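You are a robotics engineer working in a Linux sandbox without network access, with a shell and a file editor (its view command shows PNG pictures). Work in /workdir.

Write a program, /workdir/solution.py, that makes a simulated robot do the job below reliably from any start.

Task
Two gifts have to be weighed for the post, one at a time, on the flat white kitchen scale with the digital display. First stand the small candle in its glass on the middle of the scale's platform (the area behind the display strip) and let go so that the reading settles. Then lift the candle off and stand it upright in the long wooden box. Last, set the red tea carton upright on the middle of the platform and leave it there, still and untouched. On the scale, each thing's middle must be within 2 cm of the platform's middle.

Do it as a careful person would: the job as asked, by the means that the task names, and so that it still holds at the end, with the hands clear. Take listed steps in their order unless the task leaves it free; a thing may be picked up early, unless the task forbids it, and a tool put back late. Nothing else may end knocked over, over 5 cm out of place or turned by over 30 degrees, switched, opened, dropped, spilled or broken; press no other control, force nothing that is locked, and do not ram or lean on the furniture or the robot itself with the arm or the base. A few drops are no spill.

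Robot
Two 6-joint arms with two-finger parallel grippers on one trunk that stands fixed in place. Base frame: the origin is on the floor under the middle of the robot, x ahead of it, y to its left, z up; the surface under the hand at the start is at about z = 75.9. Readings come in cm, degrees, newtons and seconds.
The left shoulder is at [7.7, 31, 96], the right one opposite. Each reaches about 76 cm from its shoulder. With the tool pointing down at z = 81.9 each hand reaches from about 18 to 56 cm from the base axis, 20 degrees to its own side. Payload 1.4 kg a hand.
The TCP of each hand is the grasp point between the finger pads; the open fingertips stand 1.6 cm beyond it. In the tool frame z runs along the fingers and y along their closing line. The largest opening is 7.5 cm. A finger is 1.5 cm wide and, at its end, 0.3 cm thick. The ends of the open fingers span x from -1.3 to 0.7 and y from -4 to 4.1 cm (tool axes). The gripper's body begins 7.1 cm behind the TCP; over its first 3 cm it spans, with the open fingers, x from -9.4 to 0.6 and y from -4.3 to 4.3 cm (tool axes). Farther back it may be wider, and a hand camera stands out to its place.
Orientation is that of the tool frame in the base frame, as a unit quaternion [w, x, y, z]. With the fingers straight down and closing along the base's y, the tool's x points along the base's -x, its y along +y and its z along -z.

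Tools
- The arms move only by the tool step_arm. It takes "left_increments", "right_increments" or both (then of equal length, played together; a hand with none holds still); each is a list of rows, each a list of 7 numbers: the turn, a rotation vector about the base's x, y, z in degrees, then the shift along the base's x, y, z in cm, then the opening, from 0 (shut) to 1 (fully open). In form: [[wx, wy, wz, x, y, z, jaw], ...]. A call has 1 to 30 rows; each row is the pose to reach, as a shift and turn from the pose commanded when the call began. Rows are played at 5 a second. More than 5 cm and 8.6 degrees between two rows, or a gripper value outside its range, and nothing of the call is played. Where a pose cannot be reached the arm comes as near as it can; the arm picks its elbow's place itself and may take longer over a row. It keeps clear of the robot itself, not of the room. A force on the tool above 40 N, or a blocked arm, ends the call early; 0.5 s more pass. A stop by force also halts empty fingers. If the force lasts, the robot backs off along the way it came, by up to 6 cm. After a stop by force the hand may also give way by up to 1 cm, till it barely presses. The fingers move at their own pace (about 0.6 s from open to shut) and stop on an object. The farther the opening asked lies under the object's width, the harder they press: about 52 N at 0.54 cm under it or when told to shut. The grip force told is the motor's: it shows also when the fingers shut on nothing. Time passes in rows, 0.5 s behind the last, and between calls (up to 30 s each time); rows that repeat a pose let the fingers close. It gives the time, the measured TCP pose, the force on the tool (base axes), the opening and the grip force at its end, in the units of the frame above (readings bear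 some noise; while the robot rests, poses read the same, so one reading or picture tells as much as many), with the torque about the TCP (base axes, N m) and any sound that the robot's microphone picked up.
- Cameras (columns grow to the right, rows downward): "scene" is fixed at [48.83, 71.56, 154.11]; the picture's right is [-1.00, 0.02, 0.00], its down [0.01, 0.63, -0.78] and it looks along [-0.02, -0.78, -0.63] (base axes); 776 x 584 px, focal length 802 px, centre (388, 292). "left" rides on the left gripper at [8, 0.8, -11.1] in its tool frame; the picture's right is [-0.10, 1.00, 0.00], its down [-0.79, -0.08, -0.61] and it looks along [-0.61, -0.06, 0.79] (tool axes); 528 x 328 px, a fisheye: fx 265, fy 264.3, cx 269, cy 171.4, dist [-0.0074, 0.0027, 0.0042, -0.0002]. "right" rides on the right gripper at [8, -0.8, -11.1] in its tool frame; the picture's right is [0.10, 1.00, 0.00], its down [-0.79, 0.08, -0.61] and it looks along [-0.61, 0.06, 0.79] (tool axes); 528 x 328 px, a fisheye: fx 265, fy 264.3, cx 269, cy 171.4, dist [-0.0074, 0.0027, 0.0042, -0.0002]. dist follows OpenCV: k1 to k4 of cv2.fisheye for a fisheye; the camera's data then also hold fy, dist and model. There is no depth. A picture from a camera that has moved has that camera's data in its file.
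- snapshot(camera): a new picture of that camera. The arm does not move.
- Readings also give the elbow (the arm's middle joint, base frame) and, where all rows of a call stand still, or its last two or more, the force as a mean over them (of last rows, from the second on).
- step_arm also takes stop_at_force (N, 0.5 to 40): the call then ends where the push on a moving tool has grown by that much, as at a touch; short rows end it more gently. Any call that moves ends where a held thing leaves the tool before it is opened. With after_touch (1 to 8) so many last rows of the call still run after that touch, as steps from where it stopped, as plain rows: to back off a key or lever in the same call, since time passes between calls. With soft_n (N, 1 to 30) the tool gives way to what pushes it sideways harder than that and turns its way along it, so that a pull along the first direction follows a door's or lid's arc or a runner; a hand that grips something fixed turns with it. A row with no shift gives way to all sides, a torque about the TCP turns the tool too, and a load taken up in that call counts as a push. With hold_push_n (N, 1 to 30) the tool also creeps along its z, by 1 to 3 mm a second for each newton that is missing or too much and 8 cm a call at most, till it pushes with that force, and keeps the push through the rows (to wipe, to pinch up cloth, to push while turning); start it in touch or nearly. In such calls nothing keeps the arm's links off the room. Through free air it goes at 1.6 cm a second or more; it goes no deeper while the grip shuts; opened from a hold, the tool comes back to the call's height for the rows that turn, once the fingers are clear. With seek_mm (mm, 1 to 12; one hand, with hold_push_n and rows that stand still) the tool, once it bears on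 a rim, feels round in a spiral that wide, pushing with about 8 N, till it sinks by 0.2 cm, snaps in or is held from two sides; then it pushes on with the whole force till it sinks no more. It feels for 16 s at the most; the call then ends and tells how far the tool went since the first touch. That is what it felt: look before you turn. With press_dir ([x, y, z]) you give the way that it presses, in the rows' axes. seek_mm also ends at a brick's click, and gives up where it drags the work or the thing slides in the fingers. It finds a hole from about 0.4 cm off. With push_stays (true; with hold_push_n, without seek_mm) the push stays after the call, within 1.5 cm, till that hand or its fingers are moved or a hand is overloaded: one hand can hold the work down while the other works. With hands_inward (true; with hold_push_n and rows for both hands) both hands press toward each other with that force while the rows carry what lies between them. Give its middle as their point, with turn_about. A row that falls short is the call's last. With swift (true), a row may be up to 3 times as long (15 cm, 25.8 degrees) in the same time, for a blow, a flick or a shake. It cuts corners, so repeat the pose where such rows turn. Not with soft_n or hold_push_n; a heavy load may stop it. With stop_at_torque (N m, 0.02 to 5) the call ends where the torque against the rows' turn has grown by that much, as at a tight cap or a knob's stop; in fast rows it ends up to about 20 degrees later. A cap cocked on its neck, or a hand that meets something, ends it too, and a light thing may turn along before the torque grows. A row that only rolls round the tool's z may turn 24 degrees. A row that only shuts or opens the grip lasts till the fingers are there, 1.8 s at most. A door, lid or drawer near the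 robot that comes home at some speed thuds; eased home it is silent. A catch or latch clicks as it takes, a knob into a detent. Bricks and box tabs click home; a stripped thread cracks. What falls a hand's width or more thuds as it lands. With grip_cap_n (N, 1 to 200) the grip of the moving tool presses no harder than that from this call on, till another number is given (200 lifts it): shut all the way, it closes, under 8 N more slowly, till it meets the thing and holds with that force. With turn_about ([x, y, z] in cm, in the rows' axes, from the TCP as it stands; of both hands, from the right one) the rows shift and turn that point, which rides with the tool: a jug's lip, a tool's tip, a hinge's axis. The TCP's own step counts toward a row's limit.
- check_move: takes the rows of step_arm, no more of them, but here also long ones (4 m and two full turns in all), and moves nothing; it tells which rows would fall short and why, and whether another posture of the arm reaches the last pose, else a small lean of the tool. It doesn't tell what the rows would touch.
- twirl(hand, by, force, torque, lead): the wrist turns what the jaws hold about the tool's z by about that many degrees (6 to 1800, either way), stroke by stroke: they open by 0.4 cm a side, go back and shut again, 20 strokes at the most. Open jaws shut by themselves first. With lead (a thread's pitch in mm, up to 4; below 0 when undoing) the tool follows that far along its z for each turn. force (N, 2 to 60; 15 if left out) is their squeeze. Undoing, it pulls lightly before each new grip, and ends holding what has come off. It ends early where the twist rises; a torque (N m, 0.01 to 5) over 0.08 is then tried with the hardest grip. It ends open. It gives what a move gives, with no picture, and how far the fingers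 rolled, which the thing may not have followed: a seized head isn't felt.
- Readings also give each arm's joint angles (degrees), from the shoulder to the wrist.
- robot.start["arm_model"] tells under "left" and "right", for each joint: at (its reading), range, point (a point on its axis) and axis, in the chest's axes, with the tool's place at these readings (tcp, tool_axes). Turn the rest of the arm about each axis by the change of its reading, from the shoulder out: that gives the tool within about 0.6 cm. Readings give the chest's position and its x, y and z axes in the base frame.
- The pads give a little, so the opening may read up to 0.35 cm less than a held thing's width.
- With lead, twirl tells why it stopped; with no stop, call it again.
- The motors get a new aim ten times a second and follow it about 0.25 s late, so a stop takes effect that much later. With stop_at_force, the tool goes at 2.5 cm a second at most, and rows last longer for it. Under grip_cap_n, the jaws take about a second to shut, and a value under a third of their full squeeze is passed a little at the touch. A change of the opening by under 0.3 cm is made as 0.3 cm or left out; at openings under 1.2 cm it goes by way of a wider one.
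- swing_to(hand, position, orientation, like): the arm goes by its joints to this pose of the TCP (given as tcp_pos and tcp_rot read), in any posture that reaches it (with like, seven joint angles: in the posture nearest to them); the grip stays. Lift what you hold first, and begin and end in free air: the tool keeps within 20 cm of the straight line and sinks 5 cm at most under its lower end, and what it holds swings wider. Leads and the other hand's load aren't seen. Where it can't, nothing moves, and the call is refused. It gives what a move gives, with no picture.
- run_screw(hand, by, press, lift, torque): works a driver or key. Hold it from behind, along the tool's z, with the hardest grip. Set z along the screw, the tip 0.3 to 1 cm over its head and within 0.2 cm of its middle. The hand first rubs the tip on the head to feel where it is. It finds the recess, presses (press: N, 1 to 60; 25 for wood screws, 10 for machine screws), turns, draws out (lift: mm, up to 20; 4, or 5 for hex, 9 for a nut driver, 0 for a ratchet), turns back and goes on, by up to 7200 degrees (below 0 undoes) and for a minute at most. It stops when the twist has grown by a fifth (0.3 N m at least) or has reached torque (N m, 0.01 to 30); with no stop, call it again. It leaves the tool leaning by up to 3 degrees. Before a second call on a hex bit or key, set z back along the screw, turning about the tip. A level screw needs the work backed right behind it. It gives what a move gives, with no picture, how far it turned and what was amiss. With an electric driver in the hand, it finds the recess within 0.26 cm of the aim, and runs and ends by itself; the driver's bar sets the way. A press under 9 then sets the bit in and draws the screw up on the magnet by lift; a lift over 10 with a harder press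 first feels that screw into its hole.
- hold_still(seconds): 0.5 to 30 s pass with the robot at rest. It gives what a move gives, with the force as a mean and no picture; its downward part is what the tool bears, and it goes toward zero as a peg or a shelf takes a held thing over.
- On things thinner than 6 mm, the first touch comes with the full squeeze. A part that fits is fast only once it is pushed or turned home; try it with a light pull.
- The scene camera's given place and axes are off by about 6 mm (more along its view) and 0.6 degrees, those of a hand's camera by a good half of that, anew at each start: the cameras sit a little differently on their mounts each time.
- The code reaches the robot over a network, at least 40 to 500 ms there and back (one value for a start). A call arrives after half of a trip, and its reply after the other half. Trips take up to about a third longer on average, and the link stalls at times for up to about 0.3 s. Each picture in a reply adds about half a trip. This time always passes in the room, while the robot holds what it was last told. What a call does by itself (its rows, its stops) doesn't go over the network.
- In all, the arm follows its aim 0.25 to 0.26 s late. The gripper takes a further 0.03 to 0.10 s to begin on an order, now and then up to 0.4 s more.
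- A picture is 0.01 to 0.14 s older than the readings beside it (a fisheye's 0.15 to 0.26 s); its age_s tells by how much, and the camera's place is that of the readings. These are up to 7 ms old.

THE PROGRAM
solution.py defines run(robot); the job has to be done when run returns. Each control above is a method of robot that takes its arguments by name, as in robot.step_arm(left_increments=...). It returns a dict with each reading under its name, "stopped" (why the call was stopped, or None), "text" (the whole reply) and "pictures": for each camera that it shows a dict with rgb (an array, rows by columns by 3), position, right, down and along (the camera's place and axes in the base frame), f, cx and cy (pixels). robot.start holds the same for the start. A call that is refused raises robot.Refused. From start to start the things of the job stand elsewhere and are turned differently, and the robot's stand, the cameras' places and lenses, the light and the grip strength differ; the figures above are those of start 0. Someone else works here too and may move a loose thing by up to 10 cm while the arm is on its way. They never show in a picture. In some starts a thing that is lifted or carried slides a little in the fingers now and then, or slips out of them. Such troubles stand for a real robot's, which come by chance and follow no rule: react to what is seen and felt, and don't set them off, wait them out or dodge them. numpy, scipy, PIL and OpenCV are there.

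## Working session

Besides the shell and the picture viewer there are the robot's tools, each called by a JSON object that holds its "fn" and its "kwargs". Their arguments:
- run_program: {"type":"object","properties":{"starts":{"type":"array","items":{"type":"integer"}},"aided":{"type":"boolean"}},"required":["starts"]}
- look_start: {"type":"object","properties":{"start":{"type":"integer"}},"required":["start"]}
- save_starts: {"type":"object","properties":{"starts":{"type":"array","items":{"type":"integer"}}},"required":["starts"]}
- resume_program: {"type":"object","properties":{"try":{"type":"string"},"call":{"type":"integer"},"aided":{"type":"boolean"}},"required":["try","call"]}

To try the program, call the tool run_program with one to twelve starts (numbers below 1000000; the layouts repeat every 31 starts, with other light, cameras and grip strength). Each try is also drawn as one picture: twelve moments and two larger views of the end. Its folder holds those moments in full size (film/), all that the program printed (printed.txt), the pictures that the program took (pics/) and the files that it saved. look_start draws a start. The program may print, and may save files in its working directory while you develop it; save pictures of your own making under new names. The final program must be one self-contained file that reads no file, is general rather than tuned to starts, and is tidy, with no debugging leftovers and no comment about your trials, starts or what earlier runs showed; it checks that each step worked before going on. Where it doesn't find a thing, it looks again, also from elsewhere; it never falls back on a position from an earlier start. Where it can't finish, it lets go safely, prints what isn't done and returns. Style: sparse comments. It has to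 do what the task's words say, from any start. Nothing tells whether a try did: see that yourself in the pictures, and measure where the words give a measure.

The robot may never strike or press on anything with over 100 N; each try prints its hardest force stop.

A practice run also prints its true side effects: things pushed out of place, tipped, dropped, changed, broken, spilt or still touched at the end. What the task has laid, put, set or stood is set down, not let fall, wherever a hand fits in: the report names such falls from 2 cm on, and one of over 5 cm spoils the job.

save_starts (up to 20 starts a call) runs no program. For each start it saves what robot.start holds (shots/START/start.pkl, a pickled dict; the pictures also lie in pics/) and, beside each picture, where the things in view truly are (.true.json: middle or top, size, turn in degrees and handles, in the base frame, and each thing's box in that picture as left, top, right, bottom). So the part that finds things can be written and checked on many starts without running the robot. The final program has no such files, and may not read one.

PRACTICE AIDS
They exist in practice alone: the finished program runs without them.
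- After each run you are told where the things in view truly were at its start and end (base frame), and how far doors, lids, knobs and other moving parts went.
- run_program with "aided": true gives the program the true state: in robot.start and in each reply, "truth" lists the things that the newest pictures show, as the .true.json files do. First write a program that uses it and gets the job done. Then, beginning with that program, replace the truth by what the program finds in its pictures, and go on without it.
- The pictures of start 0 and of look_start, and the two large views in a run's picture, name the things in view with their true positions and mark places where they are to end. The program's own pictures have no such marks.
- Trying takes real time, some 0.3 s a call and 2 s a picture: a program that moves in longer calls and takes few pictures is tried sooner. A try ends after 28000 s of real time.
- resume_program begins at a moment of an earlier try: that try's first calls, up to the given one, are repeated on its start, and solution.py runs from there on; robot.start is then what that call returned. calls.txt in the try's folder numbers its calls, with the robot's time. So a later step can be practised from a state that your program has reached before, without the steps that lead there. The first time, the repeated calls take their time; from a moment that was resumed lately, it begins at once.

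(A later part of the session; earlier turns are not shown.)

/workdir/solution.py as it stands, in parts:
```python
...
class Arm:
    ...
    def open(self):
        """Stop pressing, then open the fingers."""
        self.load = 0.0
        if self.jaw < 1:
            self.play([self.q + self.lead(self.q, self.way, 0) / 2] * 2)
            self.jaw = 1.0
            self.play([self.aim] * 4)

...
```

```bash
cd /workdir; sed -n '/^\[5[0-9] /p;/^\[4[0-9] /p' runs/018_start105/dev.txt | grep -v '   [a-z]* true' | cut -c1-220; echo; grep -n 'plan\|AGAIN\|routes' runs/018_start105/dev.txt | cut -c1-220 | sed -n 1,70p
```

```text
[40 t116]   follow right n=24 miss [-0.04  0.13  0.2 ] [-1. -1.  1.  1. -1. -1.] [ 0.02  0.68 -0.21  0.07  0.22  0.18] 7.49
[43 t121]  view 16 right tray:0.75/0.3 lamp:0.57/0.2
[43 t121]  view 17 scene scale:0.73/0.9 box:0.70/1.0 carton:0.71/1.0 tray:0.75/0.9 lamp:0.54/0.9 shaker:0.91/1.0 second:0.89/1.0 napkin:0.42/1.0 candle:0.67/1.0
[43 t121] plan candle (np.float64(4.729505809812156), Grasp(side='left', yaw=np.float64(-28.2153006449687), pitch=45, hold=(4.4, 0), slope=45))
[43 t121]   routes [1.68 1.71 2.91 2.94 1.89 2.25 3.12 3.48  inf  inf  inf  inf 2.01 2.73 3.24 3.96]
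[44 t136]   follow left n=21 miss [ 0.46 -0.03  0.73] [ 1.  1. -1. -1.  1. -1.] [ 0.22  0.21  0.86 -0.11  0.07  0.25] 7.49
[46 t136]  view 18 left scale:0.66/0.3 box:0.61/0.4 carton:0.73/0.5 tray:0.42/0.5 lamp:0.74/0.5 shaker:0.65/0.5 second:0.63/1.0 napkin:0.56/1.0 candle:0.61/1.0
[46 t136]  view 19 scene scale:0.79/0.9 box:0.70/1.0 carton:0.71/1.0 tray:0.75/0.9 lamp:0.55/0.9 shaker:0.91/1.0 second:0.89/1.0 napkin:0.41/1.0 candle:0.63/1.0
[46 t136] off [ 0.73 -0.48 11.17]
[47 t141]   follow left n=9 miss [-0.06  0.08 -0.15] [ 1.  1. -1. -1.  1.  1.] [ 0.02 -0.02 -0.31  0.22 -0.02  0.24] 7.49
[48 t141]  view 20 left scale:0.52/0.4 box:0.61/0.4 carton:0.70/0.4 lamp:0.80/0.3 second:0.80/1.0 napkin:0.58/0.7 candle:0.64/1.0
[48 t141] off [-0.29 -0.05  5.88]
[49 t145]   follow left n=6 miss [ 0.04  0.04 -0.07] [ 1.  1. -1. -1.  1.  1.] [ 0.04 -0.05 -0.18  0.35 -0.01  0.22] 7.49
[50 t145]  view 21 left scale:0.57/0.4 box:0.65/0.3 carton:0.69/0.3 tray:0.38/0.3 lamp:0.76/0.2 second:0.80/1.0 napkin:0.64/0.6 candle:0.63/1.0
[50 t145] off [-0.05 -0.09  2.92]
[51 t148]   follow left n=6 miss [-0.17  0.1  -0.14] [ 1.  1. -1.  1.  0.  1.] [ 0.03  0.18 -0.56  0.16  0.04 -0.09] 7.49
[52 t148]  view 22 left scale:0.59/0.3 box:0.67/0.3 carton:0.62/0.2 tray:0.52/0.3 lamp:0.85/0.2 second:0.72/0.9 napkin:0.56/0.2 candle:0.61/0.9
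[52 t148] off [-0.24 -0.02 -0.02]
[54 t153]   follow left n=5 miss [ 0.41 -0.28  0.98] [ 0. -1.  1.  1.  0.  0.] [-0.05  0.61  0.37  0.66 -0.04 -0.2 ] 6.44
[56 t153]  view 23 left scale:0.68/0.3 box:0.63/0.3 carton:0.65/0.2 tray:0.54/0.3 lamp:0.68/0.5 shaker:0.80/0.5 second:0.78/1.0 napkin:0.66/0.2
[56 t153]  view 24 scene scale:0.80/0.8 box:0.70/1.0 carton:0.62/0.5 tray:0.75/0.9 lamp:0.54/0.9 shaker:0.91/1.0 second:0.89/1.0 napkin:0.44/1.0 candle:0.33/0.5
[56 t153] AGAIN there is no room to set the candle down
[58 t153]  view 25 left scale:0.68/0.3 box:0.63/0.3 carton:0.67/0.2 tray:0.53/0.3 lamp:0.68/0.5 shaker:0.80/0.5 second:0.78/1.0 napkin:0.65/0.2 candle:0.60/1.0
[58 t153]  view 26 scene scale:0.79/0.8 box:0.70/1.0 carton:0.62/0.5 tray:0.75/0.9 lamp:0.54/0.9 shaker:0.91/1.0 second:0.89/1.0 napkin:0.46/1.0 candle:0.58/0.9
[59 t159]   follow left n=3 miss [ 0.17 -0.14  0.37] [ 0.  1.  1. -1.  0.  0.] [-0.03  0.46 -0.7   1.45  0.09 -0.36] 6.44
[59 t159] down 0.5 [ 0.18 -0.14 -0.13]

1:[0 t0]   routes [1.71 2.31 1.74 2.34  inf  inf  inf  inf  inf  inf  inf  inf  inf  inf  inf  inf]
3:[1 t4]   routes [0.63 1.11 0.66 1.14 0.84 1.32 0.87 1.35  inf  inf  inf  inf  inf  inf  inf  inf]
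5:[3 t7]   routes [1.74 1.77 1.95 1.98 1.95 2.31 2.16 2.52  inf  inf  inf  inf 2.07 2.79 2.28 3.  ]
7:[5 t12]   routes [0.6  0.63 0.63 0.66  inf  inf  inf  inf  inf  inf  inf  inf  inf  inf  inf  inf]
9:[7 t15]   routes [1.74 2.13 1.77 2.16 1.95 2.22 1.98 2.25 2.19 2.76 2.22 2.79 2.07 2.34 2.1  2.37]
11:[8 t20]   routes [1.74 1.77 1.95 1.98 1.95 2.34 2.16 2.55  inf  inf  inf  inf 2.07 2.85 2.28 3.06]
13:[10 t24]   routes [0.6  0.6  0.6  0.63  inf  inf  inf  inf  inf  inf  inf  inf  inf  inf  inf  inf]
15:[12 t27]   routes [1.74 2.13 1.77 2.16 1.95 2.22 1.98 2.25 2.19 2.76 2.22 2.79 2.07 2.34 2.1  2.37]
39:[13 t31] plan candle (np.float64(2.251493726389013), Grasp(side='right', yaw=np.float64(-3.174613856338162), pitch=50, hold=(4.4, 0), slope=65))
40:[13 t31]   routes [ inf  inf 2.69 2.72  inf  inf 2.9  3.29  inf  inf  inf  inf  inf  inf 3.02 3.8 ]
74:[28 t86]   routes [29.45   inf 40.29 36.18   inf 54.32 48.47 52.57 59.58]
87:[36 t104]   routes [ 25.56 195.61  48.09 136.48  31.85 199.92  29.56 158.16]
95:[39 t107]   routes [2.01 3.12 2.04 3.15 2.22 3.09 2.25 3.12 2.46 3.27 2.49 3.3  2.31 3.69 2.34 3.72]
102:[43 t121] plan candle (np.float64(4.729505809812156), Grasp(side='left', yaw=np.float64(-28.2153006449687), pitch=45, hold=(4.4, 0), slope=45))
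103:[43 t121]   routes [1.68 1.71 2.91 2.94 1.89 2.25 3.12 3.48  inf  inf  inf  inf 2.01 2.73 3.24 3.96]
140:[56 t153] AGAIN there is no room to set the candle down
149:[61 t162]   routes [ 13.89  54.42  27.45 150.35  14.5   17.52  12.77  12.59]
151:[62 t164]   routes [1.68 2.79 1.71 2.82 1.89 2.82 1.92 2.85 2.13 3.27 2.16 3.3   inf  inf  inf  inf]
153:[64 t170]   routes [1.74 1.77 1.95 1.98 1.95 2.34 2.16 2.55  inf  inf  inf  inf 2.07 2.85 2.28 3.06]
155:[66 t175]   routes [0.6  0.63 0.63 0.66  inf  inf  inf  inf  inf  inf  inf  inf  inf  inf  inf  inf]
157:[68 t178]   routes [1.74 2.13 1.77 2.16 1.95 2.22 1.98 2.25 2.19 2.73 2.22 2.76 2.07 2.34 2.1  2.37]
159:[69 t183]   routes [1.74 1.77 1.95 1.98 1.95 2.31 2.16 2.52  inf  inf  inf  inf 2.07 2.82 2.28 3.03]
161:[71 t187]   routes [0.6  0.6  0.6  0.63  inf  inf  inf  inf  inf  inf  inf  inf  inf  inf  inf  inf]
163:[73 t190]   routes [1.74 2.13 1.77 2.16 1.95 2.22 1.98 2.25 2.19 2.76 2.22 2.79 2.1  2.34 2.13 2.37]
186:[74 t195] plan candle (np.float64(5.257245846565915), Grasp(side='left', yaw=np.float64(-28.335753750729022), pitch=50, hold=(5.2, 0), slope=40))
187:[74 t195]   routes [1.71 1.74 3.12 3.15 1.92 2.31 3.33 3.72  inf  inf  inf  inf 2.04 2.79 3.45 4.2 ]
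224:[87 t247]   routes [45.4  45.62 45.98 48.57 48.36 47.35 50.33 53.56 51.8 ]
246:[88 t252] AGAIN stopped in row 7 (left hand): the held thing left the tool; the commanded pose is now the measured one
254:[92 t256] plan candle (np.float64(5.002585984389463), Grasp(side='left', yaw=np.float64(-24.57944519608892), pitch=45, hold=(4.4, 0), slope=45))
255:[92 t256]   routes [4.8  4.74 4.74 4.86 1.18 3.07 3.07 3.19 1.63 2.92 2.92 3.04 3.28 4.45 4.45 4.57]
294:[107 t287]   routes [41.72   inf 45.96 46.72 46.2  45.18 48.82 51.57 49.35]
305:[114 t308]   routes [124.26 265.81 179.3  397.65  31.19 188.49  29.75 151.61]
313:[117 t312] plan carton (np.float64(0.02782494883635856), Grasp(side='left', yaw=np.float64(314.8074928810049), pitch=30, hold=(4.8, 0), slope=60))
314:[117 t312]   routes [1.05 2.4  2.16 3.15  inf  inf  inf  inf  inf  inf  inf  inf 1.83 3.06 2.82 3.81]
328:[122 t325] AGAIN something has been moved
329:[122 t325]   routes [  2.45   7.27  85.19 172.5    8.32  14.06   6.94   6.76]
336:[125 t330] plan carton (np.float64(0.03441716890377475), Grasp(side='left', yaw=np.float64(313.41549267550363), pitch=30, hold=(4.8, 0), slope=60))
337:[125 t330]   routes [0.3  1.38 1.38 1.53 0.81 1.59 1.59 1.74 1.65 2.43 2.43 2.58 1.77 2.55 2.55 2.7 ]
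371:[140 t357]   routes [27.67 31.44 32.51 32.74 34.24 36.13 48.57 47.28 52.03]
393:[141 t364] AGAIN stopped in row 12 (left hand): the held thing left the tool; the commanded pose is now the measured one
394:[143 t368]   routes [  7.12  17.53  70.67 276.17  15.08  61.    11.54  11.36]
402:[146 t372]   routes [0.72 0.96 0.96 0.99 0.87 1.26 1.26 1.29  inf  inf  inf  inf  inf  inf  inf  inf]
409:[149 t380]   routes [0.6  0.6  0.6  0.63  inf  inf  inf  inf  inf  inf  inf  inf  inf  inf  inf  inf]
416:[152 t387]   routes [1.83 2.22 1.86 2.25 2.04 2.31 2.07 2.34 2.28 2.85 2.31 2.88 2.16 2.43 2.19 2.46]
418:[154 t396]   routes [1.74 1.77 1.95 1.98 1.95 2.31 2.16 2.52  inf  inf  inf  inf 2.07 2.82 2.28 3.03]
420:[156 t401]   routes [0.6  0.6  0.6  0.63  inf  inf  inf  inf  inf  inf  inf  inf  inf  inf  inf  inf]
422:[158 t404]   routes [1.74 2.13 1.77 2.16 1.95 2.22 1.98 2.25 2.19 2.73 2.22 2.76 2.07 2.34 2.1  2.37]
424:[159 t409]   routes [1.74 1.77 1.95 1.98 1.95 2.34 2.16 2.55  inf  inf  inf  inf 2.07 2.82 2.28 3.03]
426:[161 t413]   routes [0.57 0.6  0.6  0.63  inf  inf  inf  inf  inf  inf  inf  inf  inf  inf  inf  inf]
428:[163 t416]   routes [1.74 2.13 1.77 2.16 1.95 2.22 1.98 2.25 2.19 2.76 2.22 2.79 2.07 2.34 2.1  2.37]
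455:[164 t421] plan carton (np.float64(0.15708145544164337), Grasp(side='left', yaw=np.float64(316.042069352014), pitch=30, hold=(4.8, 0), slope=60))
456:[164 t421]   routes [2.13 2.16 2.91 2.94 2.34 2.7  3.12 3.48  inf  inf  inf  inf 2.46 3.21 3.24 3.99]
521:[189 t486] AGAIN the carton is not where it was
522:[189 t486]   routes [ 42.26 280.01 286.39 506.27 143.65 358.32  44.86 197.33]
531:[192 t493] plan carton (np.float64(1.7916255143703252), Grasp(side='left', yaw=np.float64(312.84214471116684), pitch=30, hold=(4.8, 0), slope=60))
532:[192 t493]   routes [0.48 1.53 1.53 1.68 0.69 1.71 1.71 1.86 1.35 2.28 2.28 2.43  inf  inf  inf  inf]
570:[206 t519]   routes [24.91   inf 29.75 30.99 35.83 35.83 37.78 42.57 43.3 ]
583:[215 t538]   routes [ 27.78 279.28 123.4  280.1   99.01 278.92    inf 249.53]
590:[218 t542]   routes [1.68 2.73 1.71 2.76 1.89 3.12 1.92 3.15  inf  inf  inf  inf  inf  inf  inf  inf]
```

```bash
cd /workdir; cat > /tmp/mk.py <<'E'
import sys,pickle,numpy as np
run,i=sys.argv[1],int(sys.argv[2])
L=pickle.load(open(f'/workdir/runs/{run}/log.pkl','rb'))
kw=L[i][1]['kw']; side=[k for k in kw if k.endswith('_increments')][0]
open('/workdir/solution.py','w').write(f'''
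import numpy as np
from scipy.spatial.transform import Rotation as R
ROWS={kw[side]!r}
def run(robot):
    last=np.zeros(7)
    for n,row in enumerate(ROWS[:{sys.argv[3]}]):
        row=np.array(row)
        d=np.r_[np.degrees((R.from_rotvec(np.radians(row[:3]))*R.from_rotvec(np.radians(last[:3])).inv()).as_rotvec()),row[3:6]-last[3:6],row[6]]
        r=robot.step_arm(**{{{side!r}:[d.tolist()]}}); last=row
        t=[t for t in r.get("truth",[]) if t["name"]=="tea box"]
        print(n+1,r["{side.split('_')[0]}_tcp_pos"],r["{side.split('_')[0]}_grip_width"],r["stopped"],t and (t[0]["centre"],t[0]["tilt"]))
        if r["stopped"]: break
''')
E
python /tmp/mk.py 018_start114 77 10; sed -n 75,80p runs/018_start114/calls.txt | cut -c1-150
```

```text
75 189.2 s snapshot
76 189.5 s snapshot
77 194.9 s step_arm
78 197.2 s step_arm
79 199.1 s step_arm
80 202.5 s step_arm
```

{"fn": "resume_program", "kwargs": {"try": "018_start114", "call": 76, "aided": true}}

```text
start 114: the program ran to its end; ended at 195 s after 5 calls; force stops 0; side effects: tea box is still touched; picture: runs/019_start114/film.png
truly, at the start (base frame, cm): jar candle middle [71.2, -16.8, 80.1], turned 135.0 degrees; kitchen scale pan top [57.1, 2.3, 77.8], turned -135.0 degrees; peg box top [66.5, 31.6, 76.7], turned 45.0 degrees; tea box middle [41.0, -9.9, 79.9], turned 135.0 degrees; kitchen scale tare button middle [45.9, 5.7, 77.9], slid to -0.0 (shut 0.0, open 0.2); kitchen scale middle [55.9, 3.5, 76.9], turned -135.0 degrees; peg box middle [66.5, 31.6, 80.5], turned 45.0 degrees; table salt shaker middle [63.3, -26.5, 81.0], turned 135.0 degrees; table pepper shaker middle [60.0, -21.8, 81.0], turned 135.0 degrees; battery table lamp middle [72.8, -29.7, 89.8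], turned 135.0 degrees
truly, at the end (base frame, cm): jar candle middle [64.6, 29.7, 80.0], turned 123.0 degrees; kitchen scale pan top [57.1, 2.3, 77.8], turned -135.0 degrees; tea box middle [45.6, -5.4, 79.9], turned 141.0 degrees; kitchen scale middle [55.9, 3.5, 76.9], turned -135.0 degrees; table pepper shaker middle [60.0, -21.8, 81.0], turned 135.0 degrees; table salt shaker middle [63.3, -26.5, 81.0], turned 135.0 degrees; oval tray middle [74.2, -22.6, 76.4], turned -175.0 degrees; battery table lamp middle [72.8, -29.7, 89.8], turned 135.0 degrees; table lamp switch middle [74.7, -27.8, 79.3], turned to 50.0 degrees (shut 0.0, open 50.0); wad of napkins middle [82.3, -17.8, 84.0], turned 175.0 degrees; wad of napkins middle [82.8, -16.1, 83.6], turned 175.0 degrees; aisle chair middle [49.7, -0.2, 39.9], turned 45.0 degrees; napkin holder middle [82.7, -17.0, 81.8], turned 175.0 degrees; peg box middle [66.5, 31.6, 80.5], turned 45.0 degrees
truly, parts that move: kitchen scale tare button slides from 0 (shut) to 2 (open) mm: -0 at the start, -0 to -0 on the way, -0 at the end; table lamp switch turns from 0 (shut) to 50 (open) degrees: 50 at the start, 50 to 50 on the way, 50 at the end
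1 [40.87, -8.38, 82.57] 6.5 None ([40.2, -8.9, 81.7], 2)
2 [41.65, -8.0, 82.91] 6.5 None ([40.9, -8.6, 82.0], 2)
3 [43.56, -6.91, 83.22] 6.5 None ([43.0, -7.4, 82.4], 1)
4 [45.0, -5.64, 83.32] 6.5 None ([44.4, -6.1, 82.5], 1)
5 [46.47, -5.07, 84.81] 6.01 stopped in row 1 (left hand): the held thing left the tool; the commanded pose is now the measured one ([45.6, -5.4, 79.9], 0)
```

```bash
cd /workdir; grep -n 'find \|MOVED\|AGAIN\|plan ' runs/018_start121/dev.txt | cut -c1-200 | head -50; grep -n 'view\|candle true' runs/018_start121/dev.txt | sed -n 20,75p | cut -c1-200
```

```text
17:[13 t33] find scale in ['scene'] [  0.54  50.5   -3.9  315.77] [  0.34  50.5   -3.9  134.2 ] [  0.18  53.12  -1.5  134.23]
18:[13 t33] find box in ['scene'] [  0.09  23.12 -26.62  90.  ] [  0.08  23.12 -31.05  90.  ] [  0.06  23.12 -21.38  90.  ]
19:[13 t33] find carton in ['scene'] [  0.41  63.25 -18.3   44.22] [  0.41  63.1  -18.45  45.25] [  0.4   63.25 -18.52  44.75]
20:[13 t33] find tray in ['scene'] [ 0.41 76.   15.   94.2 ] [  0.05  79.6  -40.05 126.85] [  0.04  81.18 -39.07 109.98]
21:[13 t33] find box in ['left'] [  0.25  20.73  11.25 155.8 ] [  0.2   21.17  11.85 151.55] [  0.15  23.88   9.97 153.17]
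22:[13 t33] find scale in ['scene', 'left', 'left', 'right', 'right'] [  0.98  49.9   -3.3  314.2 ] [  0.97  49.97  -3.52 314.2 ] [  0.59  49.9   -3.45 134.2 ]
23:[13 t33] find box in ['scene', 'left', 'left', 'right', 'right'] [  0.53  21.17  11.4  155.77] [  0.48  21.1   11.03 158.45] [  0.2   24.55   9.68 154.2 ]
24:[13 t33] find carton in ['scene', 'left', 'left', 'right', 'right'] [  1.16  63.25 -18.45  44.75] [  1.16  63.33 -18.38  44.75] [  1.12  63.25 -18.52  43.15]
25:[13 t33] find tray in ['scene', 'left', 'left', 'right', 'right'] [ 0.41 76.   14.78 94.2 ] [0. 0. 0. 0.] [ -0.02  96.1  -32.85  41.55]
26:[13 t33] find lamp in ['scene', 'left', 'left', 'right', 'right'] [ 0.07 83.16 13.33  0.  ] [ 0.07 83.16 13.38  0.  ] [ 0.03 82.92 13.46  0.  ]
27:[13 t33] find shaker in ['scene', 'left', 'left', 'right', 'right'] [ 1.38 74.96  0.65  0.  ] [ 1.35 75.2   0.38  0.  ] [ 1.35 74.92  0.58  0.  ]
28:[13 t33] find second shaker in ['scene', 'left', 'left', 'right', 'right'] [ 0.7  79.88  4.01  0.  ] [ 0.7  79.84  3.97  0.  ] [ 0.06 78.84 19.78  0.  ]
29:[13 t33] find napkins in ['scene', 'left', 'left', 'right', 'right'] [ 0.51 70.22 23.17 82.65] [ 0.43 70.45 23.25 88.45] [ 0.39 69.62 22.95 71.55]
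30:[13 t33] find candle in ['scene', 'left', 'left', 'right', 'right'] [ 0.51 69.92 11.8   0.  ] [ 0.49 70.08 11.88  0.  ] [0. 0. 0. 0.]
52:[23 t83] find scale in ['scene'] [  0.55  49.9   -3.38 315.77] [  0.35  49.98  -3.53 134.2 ] [  0.35  49.9   -3.52 134.23]
53:[23 t83] find box in ['scene'] [  0.09  23.27 -31.05  90.  ] [  0.08  23.27 -26.32  90.  ] [  0.06  23.27 -21.15  90.  ]
54:[23 t83] find carton in ['scene'] [  0.41  63.48 -18.3   44.75] [  0.41  63.33 -18.23  45.25] [  0.4   63.4  -18.52  44.75]
55:[23 t83] find tray in ['scene'] [ 0.39 76.   15.   94.2 ] [  0.06  79.98 -39.53 119.98] [  0.05  79.6  -39.83 126.85]
56:[23 t83] find box in ['left'] [  0.25  20.88  11.47 155.8 ] [  0.19  21.4   12.08 151.55] [  0.15  30.4  -24.23 134.23]
57:[23 t83] find scale in ['scene', 'left', 'left', 'right', 'right', 'left', 'left', 'right', 'right'] [  1.63  50.12  -3.38 314.2 ] [  1.62  49.97  -3.52 314.2 ] [  0.98  50.12  -3.45 134.2 ]
58:[23 t83] find box in ['scene', 'left', 'left', 'right', 'right', 'left', 'left', 'right', 'right'] [  1.02  20.95  11.62 154.2 ] [  0.99  21.03  11.47 154.2 ] [  0.83  20.73  11.03 158.45]
59:[23 t83] find carton in ['scene', 'left', 'left', 'right', 'right', 'left', 'left', 'right', 'right'] [  2.83  63.48 -18.53  43.17] [  2.74  63.33 -18.38  43.15] [  2.74  63.47 -18.52  41.58]
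60:[23 t83] find tray in ['scene', 'left', 'left', 'right', 'right', 'left', 'left', 'right', 'right'] [0. 0. 0. 0.] [ -0.02  90.03 -40.43  48.95] [ -0.04  89.05 -39.83  58.45]
61:[23 t83] find lamp in ['scene', 'left', 'left', 'right', 'right', 'left', 'left', 'right', 'right'] [ 0.36 83.92 12.88  0.  ] [  0.32  48.72 -35.76   0.  ] [ 0.3  84.08 13.04  0.  ]
62:[23 t83] find shaker in ['scene', 'left', 'left', 'right', 'right', 'left', 'left', 'right', 'right'] [ 2.05 76.    0.    0.  ] [ 1.95 76.08  0.12  0.  ] [ 1.26 80.6   3.52  0.  ]
63:[23 t83] find second shaker in ['scene', 'left', 'left', 'right', 'right', 'left', 'left', 'right', 'right'] [ 1.28 80.6   3.52  0.  ] [ 1.23 80.68  3.48  0.  ] [ 1.17 80.88  3.44  0.  ]
64:[23 t83] find napkins in ['scene', 'left', 'left', 'right', 'right', 'left', 'left', 'right', 'right'] [ 0.93 71.28 23.1  79.98] [ 0.71 71.72 23.4  88.45] [  0.17  32.27 -14.78 134.2 ]
65:[23 t83] find candle in ['scene', 'left', 'left', 'right', 'right', 'left', 'left', 'right', 'right'] [ 1.18 70.88 11.52  0.  ] [ 1.11 70.72 11.48  0.  ] [0. 0. 0. 0.]
90:[33 t140] find scale in ['scene'] [  0.55  49.9   -3.52 315.77] [  0.35  49.98  -3.75 135.8 ] [  0.35  49.9   -3.67 135.8 ]
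91:[33 t140] find box in ['scene'] [  0.09  23.5  -26.93  90.  ] [  0.09  23.5  -31.43  90.  ] [  0.07  23.5  -33.53  90.  ]
92:[33 t140] find carton in ['scene'] [  0.41  63.62 -18.52  44.75] [  0.41  63.48 -18.38  45.78] [  0.41  63.48 -18.53  45.8 ]
93:[33 t140] find tray in ['scene'] [ 0.4  76.   15.   94.22] [  0.06  79.98 -40.05 125.8 ] [  0.05  79.75 -40.12 128.45]
94:[33 t140] find box in ['left'] [  0.25  21.1   11.1  155.8 ] [  0.25  21.02  11.03 155.8 ] [  0.15  30.62 -24.45 134.2 ]
95:[33 t140] find scale in ['scene', 'left', 'left', 'right', 'right', 'left', 'left', 'right', 'right', 'left', 'left', 'right', 'right'] [  2.6   50.27  -3.6  314.2 ] [  1.55  50.27  -3.67 135.77] [
96:[33 t140] find box in ['scene', 'left', 'left', 'right', 'right', 'left', 'left', 'right', 'right', 'left', 'left', 'right', 'right'] [  1.24  21.33  11.03 154.23] [  1.21  21.17  10.8  154.2 ] [ 0
97:[33 t140] find carton in ['scene', 'left', 'left', 'right', 'right', 'left', 'left', 'right', 'right', 'left', 'left', 'right', 'right'] [  3.64  63.85 -18.38  44.2 ] [  3.43  63.47 -18.3   44.75] 
98:[33 t140] find tray in ['scene', 'left', 'left', 'right', 'right', 'left', 'left', 'right', 'right', 'left', 'left', 'right', 'right'] [  0.13  89.28 -40.88  47.35] [  0.1   90.03 -41.02  44.75] [ 
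99:[33 t140] find lamp in ['scene', 'left', 'left', 'right', 'right', 'left', 'left', 'right', 'right', 'left', 'left', 'right', 'right'] [0. 0. 0. 0.] [ -0.34  83.96 -61.88   0.  ] [ -0.37  82.88 -61
100:[33 t140] find shaker in ['scene', 'left', 'left', 'right', 'right', 'left', 'left', 'right', 'right', 'left', 'left', 'right', 'right'] [0. 0. 0. 0.] [ -0.09  78.75 -51.08   0.  ] [ -0.11  78.68 
101:[33 t140] find second shaker in ['scene', 'left', 'left', 'right', 'right', 'left', 'left', 'right', 'right', 'left', 'left', 'right', 'right'] [0. 0. 0. 0.] [ -0.09  78.75 -51.08   0.  ] [ -0.11 
102:[33 t140] find napkins in ['scene', 'left', 'left', 'right', 'right', 'left', 'left', 'right', 'right', 'left', 'left', 'right', 'right'] [  0.12 106.3  -49.8  138.43] [  0.03 101.8  -53.92 165.77
103:[33 t140] find candle in ['scene', 'left', 'left', 'right', 'right', 'left', 'left', 'right', 'right', 'left', 'left', 'right', 'right'] [ 2.15 70.8  11.68  0.  ] [ 2.12 70.72 11.64  0.  ] [ 1.85 
121:[33 t140] plan candle (np.float64(0.6841022107275139), Grasp(side='left', yaw=np.float64(-15.516045911941026), pitch=50, hold=(4.4, 0), slope=40))
132:[38 t180] MOVED candle [ 0.02 71.21 12.36  0.  ] [ 0.37 71.8  12.91  0.  ]
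174:[59 t215] MOVED candle [ 0.11 51.3  -2.52  0.  ] [ 0.37 50.83 -3.19  0.  ]
189:[65 t231] AGAIN the candle does not stand where it should
195:[67 t231] plan candle (np.float64(2.9286606401474093e-05), Grasp(side='right', yaw=np.float64(31.025179178125665), pitch=25, hold=(4.4, 0), slope=65))
260:[95 t295] plan candle (np.float64(1.3446235888966), Grasp(side='right', yaw=np.float64(32.00740525764958), pitch=20, hold=(5.2, 0), slope=70))
326:[122 t372] plan carton (np.float64(0.48501902549875314), Grasp(side='right', yaw=np.float64(45.50555367091755), pitch=35, hold=(4.8, 0), slope=55))
107:[33 t140]  view 17 right scale:0.39/0.9 box:0.51/0.9 carton:0.65/0.6 tray:0.43/0.9 candle:0.35/1.0
108:[33 t140]  view 18 right box:0.70/0.4
109:[33 t140]  view 19 left scale:0.57/1.0 box:0.73/0.4 carton:0.70/1.0 tray:0.54/0.6 candle:0.76/0.2
110:[33 t140]  view 20 left scale:0.52/0.9 box:0.70/0.1 carton:0.76/1.0 tray:0.42/0.8 candle:0.68/1.0
111:[33 t140]  view 21 right scale:0.41/0.8 box:0.74/0.3 carton:0.69/0.8 candle:0.50/0.4
112:[33 t140]  view 22 right scale:0.37/1.0 carton:0.70/1.0 candle:0.42/1.0
113:[33 t140]  view 23 left scale:0.63/0.5 carton:0.59/0.2 candle:0.65/1.0
114:[33 t140]  view 24 left scale:0.73/1.0 box:0.76/0.3 carton:0.72/1.0 tray:0.47/0.5 candle:0.63/1.0
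115:[33 t140]  view 25 right scale:0.47/1.0 box:0.47/0.9 carton:0.78/0.6 candle:0.47/0.8
116:[33 t140]  view 26 right box:0.45/0.8 carton:0.77/0.2 candle:0.42/1.0
120:[33 t140]     candle true [69.7 11.  80.1] tilt 0 err [ 0.8   0.97 -0.78] yaw 0.0 
124:[36 t175]  view 27 left scale:0.39/0.2 carton:0.56/0.7 tray:0.36/0.5
125:[36 t175]  view 28 scene scale:0.91/0.1 box:0.67/0.3 carton:0.83/0.4 tray:0.35/1.0 candle:0.48/0.6
129:[36 t175]     candle true [69.7 11.  80.1] tilt 0 err [ 1.06  0.91 -0.77] yaw 0.0 
133:[38 t180]  view 29 left carton:0.53/0.6 candle:0.65/1.0
137:[38 t180]     candle true [69.7 11.  80.1] tilt 0 err [ 1.78  2.48 -0.79] yaw 0.0 
141:[41 t185]  view 30 left candle:0.63/1.0
144:[41 t185]     candle true [69.7 11.  80.1] tilt 0 err [ 1.62  2.52 -0.78] yaw 0.0 
147:[43 t188]  view 31 left candle:0.67/0.9
150:[43 t188]     candle true [69.7 11.  80.1] tilt 0 err [ 1.54  2.73 -0.78] yaw 0.0 
153:[47 t193]  view 32 left candle:0.57/0.7
154:[47 t193]  view 33 scene carton:0.76/0.8 tray:0.35/1.0
157:[47 t193]     candle true [68.6 10.9 81.3] tilt 1 err [ 1.38  2.98 -0.71] yaw 0.0 [ 0.12  0.41  0.44  0.09 -0.05 -0.15]
160:[50 t200]  view 34 left candle:0.74/0.7
161:[50 t200]  view 35 scene scale:0.79/0.5 box:0.68/0.5 carton:0.71/0.6 tray:0.36/1.0 candle:0.34/0.3
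165:[50 t200]     candle true [49.3 -4.3 83.8] tilt 1 err [ 1.61  2.53 -0.26] yaw 0.0 [ 0.08 -1.01 -0.75 -0.06 -0.16 -0.11]
175:[59 t215]  view 36 left carton:0.48/0.8 tray:0.35/0.8 candle:0.72/0.2
176:[59 t215]  view 37 scene scale:0.85/0.5 box:0.67/0.5 carton:0.66/0.4 tray:0.35/1.0 candle:0.68/1.0
180:[59 t215]     candle true [50.1 -4.5 81.1] tilt 0 err [0.87 1.63 0.01] yaw 0.0 
184:[65 t231]  view 38 right tray:0.49/0.8
185:[65 t231]  view 39 scene scale:0.82/0.9 carton:0.73/1.0 candle:0.72/1.0
188:[65 t231]     candle true [50.1 -4.5 81.1] tilt 0 err [0.78 1.5  0.01] yaw 0.0 
190:[67 t231]  view 40 right tray:0.50/0.8
191:[67 t231]  view 41 scene scale:0.82/0.9 carton:0.73/1.0 candle:0.72/1.0
194:[67 t231]     candle true [50.1 -4.5 81.1] tilt 0 err [0.67 1.37 0.01] yaw 0.0 
198:[70 t247]  view 42 right scale:0.45/0.4 box:0.73/0.1 carton:0.72/1.0 candle:0.39/1.0
199:[70 t247]  view 43 scene scale:0.81/0.9 carton:0.70/0.8 candle:0.65/1.0
203:[70 t247]     candle true [50.1 -4.5 81.1] tilt 0 err [0.71 1.44 0.01] yaw 0.0 
206:[72 t253]  view 44 right scale:0.44/0.3 box:0.76/0.1 carton:0.76/0.8 tray:0.40/0.4 candle:0.39/1.0
210:[72 t253]     candle true [50.1 -4.5 81.1] tilt 0 err [0.79 1.46 0.02] yaw 0.0 
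214:[75 t257]  view 45 right scale:0.49/0.3 carton:0.78/0.7 tray:0.49/0.2 candle:0.41/1.0
218:[75 t257]     candle true [50.1 -4.5 81.1] tilt 0 err [0.8  1.47 0.02] yaw 0.0 
221:[77 t260]  view 46 right scale:0.81/0.3 carton:0.73/0.6 tray:0.91/0.1 candle:0.59/1.0
225:[77 t260]     candle true [50.1 -4.5 81.1] tilt 0 err [1.09 1.32 0.01] yaw 0.0 
228:[81 t265]  view 47 right scale:0.61/0.3 carton:0.77/0.6 tray:0.54/0.2 candle:0.45/0.8
229:[81 t265]  view 48 scene scale:0.80/0.8 box:0.65/0.0 carton:0.66/0.4 tray:0.37/0.9 candle:0.65/0.4
233:[81 t265]     candle true [49.4 -4.6 82.9] tilt 1 err [ 1.21  1.24 -0.05] yaw 0.0 [ 0.3   1.48 -0.11  0.03  0.05  0.  ]
236:[84 t269]  view 49 right scale:0.75/0.3 carton:0.75/0.6 tray:0.42/0.2 candle:0.68/0.8
237:[84 t269]  view 50 scene scale:0.80/0.9 box:0.69/0.1 carton:0.64/0.4 tray:0.38/0.9 candle:0.67/0.4
241:[84 t269]     candle true [50.5 -3.2 84.1] tilt 1 err [ 1.19  1.44 -0.09] yaw 0.0 [ 0.42  2.22 -0.18  0.06  0.11 -0.04]
247:[91 t282]  view 51 right scale:0.46/0.4 box:0.73/0.1 carton:0.70/1.0 candle:0.40/1.0
248:[91 t282]  view 52 scene scale:0.81/0.9 box:0.67/0.1 carton:0.69/0.7 candle:0.65/1.0
252:[91 t282]     candle true [50.3 -3.2 81.1] tilt 0 err [0.91 1.44 0.  ] yaw 0.0 
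255:[95 t295]  view 53 right tray:0.49/0.8
256:[95 t295]  view 54 scene scale:0.82/0.9 box:0.67/0.1 carton:0.72/1.0 candle:0.72/1.0
259:[95 t295]     candle true [50.3 -3.2 81.1] tilt 0 err [0.92 1.41 0.  ] yaw 0.0 
```

```bash
cd /workdir; sed -n '/^\[1[3-9] /p;/^\[2[0-9] /p;/^\[3[0-9] /p' runs/018_start115/dev.txt | grep -v '   \(scale\|box\|carton\) true\|find' | cut -c1-200
```

```text
[13 t31]   follow right n=15 miss [ 0.12 -0.02  0.05] [-1.  1. -1.  1. -1. -1.] [-0.31 -0.13  0.21  0.01 -0.21  0.18] 7.49
[13 t31]  view 0 scene scale:0.81/0.8 box:0.63/1.0 carton:0.69/1.0 tray:0.66/0.7 lamp:0.63/0.7 shaker:0.82/1.0 second:0.87/1.0 napkin:0.55/1.0 candle:0.74/0.5
[13 t31]  view 1 left scale:0.76/0.5 box:0.76/0.8 carton:0.78/0.6 tray:0.45/0.6 shaker:0.88/0.4 napkin:0.63/0.4
[13 t31]  view 2 left scale:0.77/0.6 box:0.81/0.4 carton:0.76/1.0 tray:0.52/0.7 lamp:0.53/0.4 shaker:0.88/1.0 second:0.88/0.4 napkin:0.64/1.0 candle:0.69/1.0
[13 t31]  view 3 right scale:0.50/0.7 box:0.71/0.9 carton:0.68/0.7 tray:0.65/0.3 napkin:0.51/0.2 candle:0.70/0.7
[13 t31]  view 4 right scale:0.53/0.9 box:0.72/0.9 carton:0.75/1.0 tray:0.48/0.7 lamp:0.70/0.7 napkin:0.58/1.0 candle:0.47/1.0
[13 t31]     candle true [73.3  7.6 80.1] tilt 0 err [ 0.16 -0.36  0.  ] yaw 0.0 
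[13 t31] plan candle (np.float64(7.666568774324301), Grasp(side='left', yaw=np.float64(3.8595649560431013), pitch=65, hold=(5.2, 0.6), slope=40))
[13 t31]   routes [1.68 1.71 3.15 3.18 1.98 2.28 3.36 3.75  inf  inf  inf  inf 2.52 2.76 3.45 4.23]
[14 t66]   follow left n=24 miss [-0.   -0.06  0.1 ] [ 1.  1. -1. -1.  1.  1.] [-0.11  0.12 -0.17  0.3  -0.19 -0.03] 7.49
[16 t66]  view 5 left scale:0.80/0.1 carton:0.75/0.2 tray:0.70/0.4 lamp:0.71/0.4 shaker:0.73/1.0 second:0.59/1.0 napkin:0.67/0.9 candle:0.68/1.0
[16 t66]  view 6 scene scale:0.73/0.5 box:0.62/0.9 carton:0.74/0.1 tray:0.62/0.6 lamp:0.64/0.7 shaker:0.82/1.0 second:0.87/1.0 napkin:0.54/1.0 candle:0.74/0.5
[16 t66]     candle true [73.3  7.6 80.1] tilt 0 err [ 0.56 -0.56  0.01] yaw 0.0 
[16 t66] off [ 1.38 -0.28 10.58]
[17 t71]   follow left n=8 miss [ 0.08 -0.09  0.17] [-1.  1. -1.  1. -1. -1.] [-0.18 -0.25  0.83 -0.58 -0.59 -0.12] 7.49
[18 t71]  view 7 left tray:0.67/0.3 lamp:0.66/0.3 shaker:0.73/1.0 second:0.55/0.9 napkin:0.61/0.8 candle:0.62/1.0
[18 t71]     candle true [73.3  7.6 80.1] tilt 0 err [ 0.84 -0.62  0.01] yaw 0.0 
[18 t71] off [1.34 0.17 6.  ]
[19 t74]   follow left n=6 miss [-0.19  0.13 -0.03] [-1.  1. -1.  1. -1. -1.] [ 0.01  0.62 -1.12  0.25 -0.03  0.06] 7.49
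[20 t75]   follow left n=1 miss [-0.12 -0.2  -0.06] [ 1.  1. -1.  0. -0. -0.] [-0.22  0.06 -0.21  0.21 -0.07  0.16] 7.49
[21 t76]   follow left n=1 miss [-0.04  0.06 -0.07] [-1.  1. -1.  0. -0. -0.] [ 0.02  0.03 -0.04 -0.01 -0.06  0.08] 7.49
[22 t76]  view 8 left tray:0.52/0.3 lamp:0.72/0.2 shaker:0.63/1.0 second:0.71/0.4 napkin:0.58/0.8 candle:0.62/1.0
[22 t76]     candle true [73.3  7.6 80.1] tilt 0 err [ 1.1  -0.76  0.01] yaw 0.0 
[22 t76] off [ 0.47 -0.21  3.08]
[23 t79]   follow left n=3 miss [ 0.12 -0.04  0.03] [-0.  1. -1.  1. -1.  1.] [-0.01 -0.49  1.06 -0.58 -0.09 -0.05] 7.49
[24 t79]  view 9 left tray:0.52/0.3 lamp:0.74/0.1 shaker:0.60/1.0 second:0.59/0.5 napkin:0.57/0.8 candle:0.58/1.0
[24 t79]     candle true [73.3  7.6 80.1] tilt 0 err [ 1.21 -0.81  0.02] yaw 0.0 
[24 t79] off [ 0.77 -0.02  2.86]
[24 t79] AGAIN the place is out of reach
[24 t79]   routes [  3.8    8.97  19.85  35.93   8.76  16.4   11.08  78.21  40.7  162.94]
[25 t83]   follow left n=12 miss [-0.08  0.23 -0.31] [ 1. -1.  1. -1.  1.  1.] [ 0.21  0.02 -0.57  0.31  0.42  0.57] 7.49
[27 t83]  view 10 left scale:0.80/0.1 carton:0.63/0.4 tray:0.68/0.5 lamp:0.72/0.5 shaker:0.68/1.0 second:0.63/0.8 napkin:0.65/0.9 candle:0.67/1.0
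[27 t83]  view 11 scene scale:0.79/0.3 box:0.63/0.9 carton:0.69/0.5 tray:0.65/0.7 lamp:0.64/0.7 shaker:0.82/1.0 second:0.87/1.0 napkin:0.53/1.0 candle:0.75/0.5
[27 t83]     candle true [73.3  7.6 80.1] tilt 0 err [ 0.84 -0.69  0.01] yaw 0.0 
[27 t83] plan candle (np.float64(10.736874662371795), Grasp(side='left', yaw=np.float64(-3.7227288634505022), pitch=70, hold=(5.2, 0.6), slope=20))
[27 t83]   routes [0.39 3.45 3.45 3.54 0.81 3.45 3.45 3.54 1.38 3.36 3.36 3.45 1.65 3.84 3.84 3.93]
[28 t89]   follow left n=4 miss [-0.1   0.02 -0.08] [-1.  1.  1. -1. -1. -1.] [-0.05  0.1   0.16 -0.85 -0.07  0.03] 7.49
[30 t89]  view 12 left scale:0.80/0.2 carton:0.71/0.5 tray:0.63/0.5 lamp:0.76/0.4 shaker:0.70/1.0 second:0.59/0.9 napkin:0.66/0.8 candle:0.60/1.0
[30 t89]  view 13 scene scale:0.90/0.1 box:0.60/0.7 carton:0.75/0.6 tray:0.64/0.6 lamp:0.64/0.7 shaker:0.82/1.0 second:0.87/1.0 napkin:0.54/1.0 candle:0.74/0.5
[30 t89]     candle true [73.3  7.6 80.1] tilt 0 err [ 0.77 -0.6   0.01] yaw 0.0 
[30 t89] off [-0.18  0.18 10.99]
[31 t93]   follow left n=9 miss [-0.09 -0.01  0.11] [-1.  1. -1.  1. -1. -1.] [-0.06  0.32 -0.43  0.2  -0.02  0.06] 7.49
[32 t93]  view 14 left scale:0.60/0.1 carton:0.54/0.3 tray:0.48/0.4 lamp:0.77/0.2 shaker:0.60/1.0 second:0.70/0.5 napkin:0.63/0.8 candle:0.57/1.0
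[32 t93]     candle true [73.3  7.6 80.1] tilt 0 err [ 0.81 -0.71  0.01] yaw 0.0 
[32 t93] off [-0.09 -0.02  6.2 ]
[33 t96]   follow left n=6 miss [-0.06 -0.08  0.06] [-1.  1. -1.  1. -1. -1.] [-0.08  0.23 -0.43  0.39  0.01 -0.21] 7.49
[34 t96]  view 15 left carton:0.67/0.2 tray:0.48/0.3 lamp:0.81/0.2 shaker:0.67/0.8 napkin:0.66/0.8 candle:0.54/1.0
[34 t96]     candle true [73.3  7.6 80.1] tilt 0 err [ 0.91 -0.74  0.01] yaw 0.0 
[34 t96] off [-0.1   0.08  3.17]
[35 t99]   follow left n=6 miss [-0.1  -0.05  0.07] [-1.  1. -1.  1. -1. -1.] [-0.04  0.43 -0.7   0.28  0.12 -0.21] 7.49
[36 t99]  view 16 left tray:0.37/0.3 shaker:0.47/0.7 napkin:0.54/0.7 candle:0.53/1.0
[36 t99]     candle true [73.3  7.6 80.1] tilt 0 err [ 1.13 -0.83  0.01] yaw 0.0 
[36 t99] off [-0.14 -0.02  0.31]
[37 t102]   follow left n=3 miss [-0.05  0.15 -0.06] [-1.  1. -1.  1.  1. -1.] [ 0.08  0.34 -0.88  0.61 -0.05 -0.06] 7.49
[38 t102]  view 17 left tray:0.42/0.3 shaker:0.47/0.7 napkin:0.53/0.6 candle:0.48/0.9
[38 t102]     candle true [73.3  7.6 80.1] tilt 0 err [ 1.19 -0.89  0.01] yaw 0.0 
[38 t102] off [-0.13 -0.22  0.09]
```

```bash
cd /workdir; sed -n 31,50p runs/018_start121/dev.txt | cut -c1-200; python - <<'E'
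import cv2,numpy as np
ims=[cv2.resize(cv2.imread(f'/workdir/runs/018_start121/v{i:02d}.jpg'),(792,492)) for i in range(5)]
ims.append(np.zeros_like(ims[0]))
cv2.imwrite('/tmp/m.png',np.vstack([np.hstack(ims[i:i+2]) for i in (0,2,4)]))
E
```

```text
[13 t33]  view 0 scene scale:0.82/1.0 carton:0.73/1.0 tray:0.75/0.9 shaker:0.88/1.0 second:0.91/1.0 napkin:0.59/1.0 candle:0.78/0.7
[13 t33]  view 1 left scale:0.82/0.5 box:0.73/0.5 carton:0.74/0.4 tray:0.45/0.6 napkin:0.61/0.5
[13 t33]  view 2 left scale:0.63/1.0 box:0.78/0.3 carton:0.75/0.8 tray:0.51/0.7 shaker:0.88/1.0 second:0.84/0.5 napkin:0.46/1.0 candle:0.69/1.0
[13 t33]  view 3 right scale:0.38/0.9 box:0.53/0.9 carton:0.54/0.6 shaker:0.82/0.3 napkin:0.37/0.3 candle:0.37/1.0
[13 t33]  view 4 right box:0.74/0.4
[13 t33]     scale true [49.43 -4.37 76.9 ] tilt 0 err [ 0.57  0.96 -0.  ] yaw -0.1 
[13 t33]     box true [20.2 10.1 80.5] tilt 0 err [0.76 1.42 0.01] yaw 0.1 
[13 t33]     carton true [ 62.8 -19.2  79.9] tilt 0 err [0.62 0.83 0.  ] yaw -0.5 
[13 t33]     candle true [69.7 11.  80.1] tilt 0 err [0.56 0.88 0.  ] yaw 0.0 
[13 t33]   routes [1.14 1.17 1.35 1.38 1.35 1.74 1.56 1.95  inf  inf  inf  inf 1.47 2.22 1.68 2.43]
[14 t66]   follow left n=11 miss [-0.04  0.05  0.09] [ 1.  1. -1.  1. -0. -1.] [ 0.3  -0.08  0.28 -0.33  0.41  0.41] 7.51
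[15 t66]   routes [0.6  0.6  0.6  0.63  inf  inf  inf  inf  inf  inf  inf  inf  inf  inf  inf  inf]
[16 t69]   follow left n=7 miss [ 0.08 -0.1   0.06] [ 1. -1.  1. -1.  1.  1.] [-0.43 -0.06  0.09  0.14 -0.44 -0.18] 7.51
[17 t69]   routes [1.14 1.53 1.17 1.56 1.35 1.62 1.38 1.65 1.59 2.16 1.62 2.19 1.47 1.74 1.5  1.77]
[18 t73]   follow left n=11 miss [ 0.05 -0.02 -0.13] [-1.  1. -1.  1. -1. -1.] [-0.16 -0.17 -0.12  0.07 -0.15 -0.15] 7.51
[18 t73]   routes [1.14 1.17 1.35 1.38 1.35 1.74 1.56 1.95  inf  inf  inf  inf 1.47 2.22 1.68 2.43]
[19 t76]   follow right n=11 miss [ 0.06  0.03 -0.02] [ 1.  1. -1.  1. -0.  1.] [ 0.21 -0.03 -0.01  0.14  0.46  0.15] 7.51
[20 t76]   routes [0.6  0.6  0.6  0.63  inf  inf  inf  inf  inf  inf  inf  inf  inf  inf  inf  inf]
[21 t79]   follow right n=6 miss [0.04 0.09 0.05] [ 1. -1.  1. -1.  1.  1.] [-0.17 -0.19  0.26 -0.16 -0.02 -0.11] 7.51
[22 t79]   routes [1.14 1.53 1.17 1.56 1.35 1.62 1.38 1.65 1.59 2.16 1.62 2.19 1.47 1.74 1.5  1.77]
```

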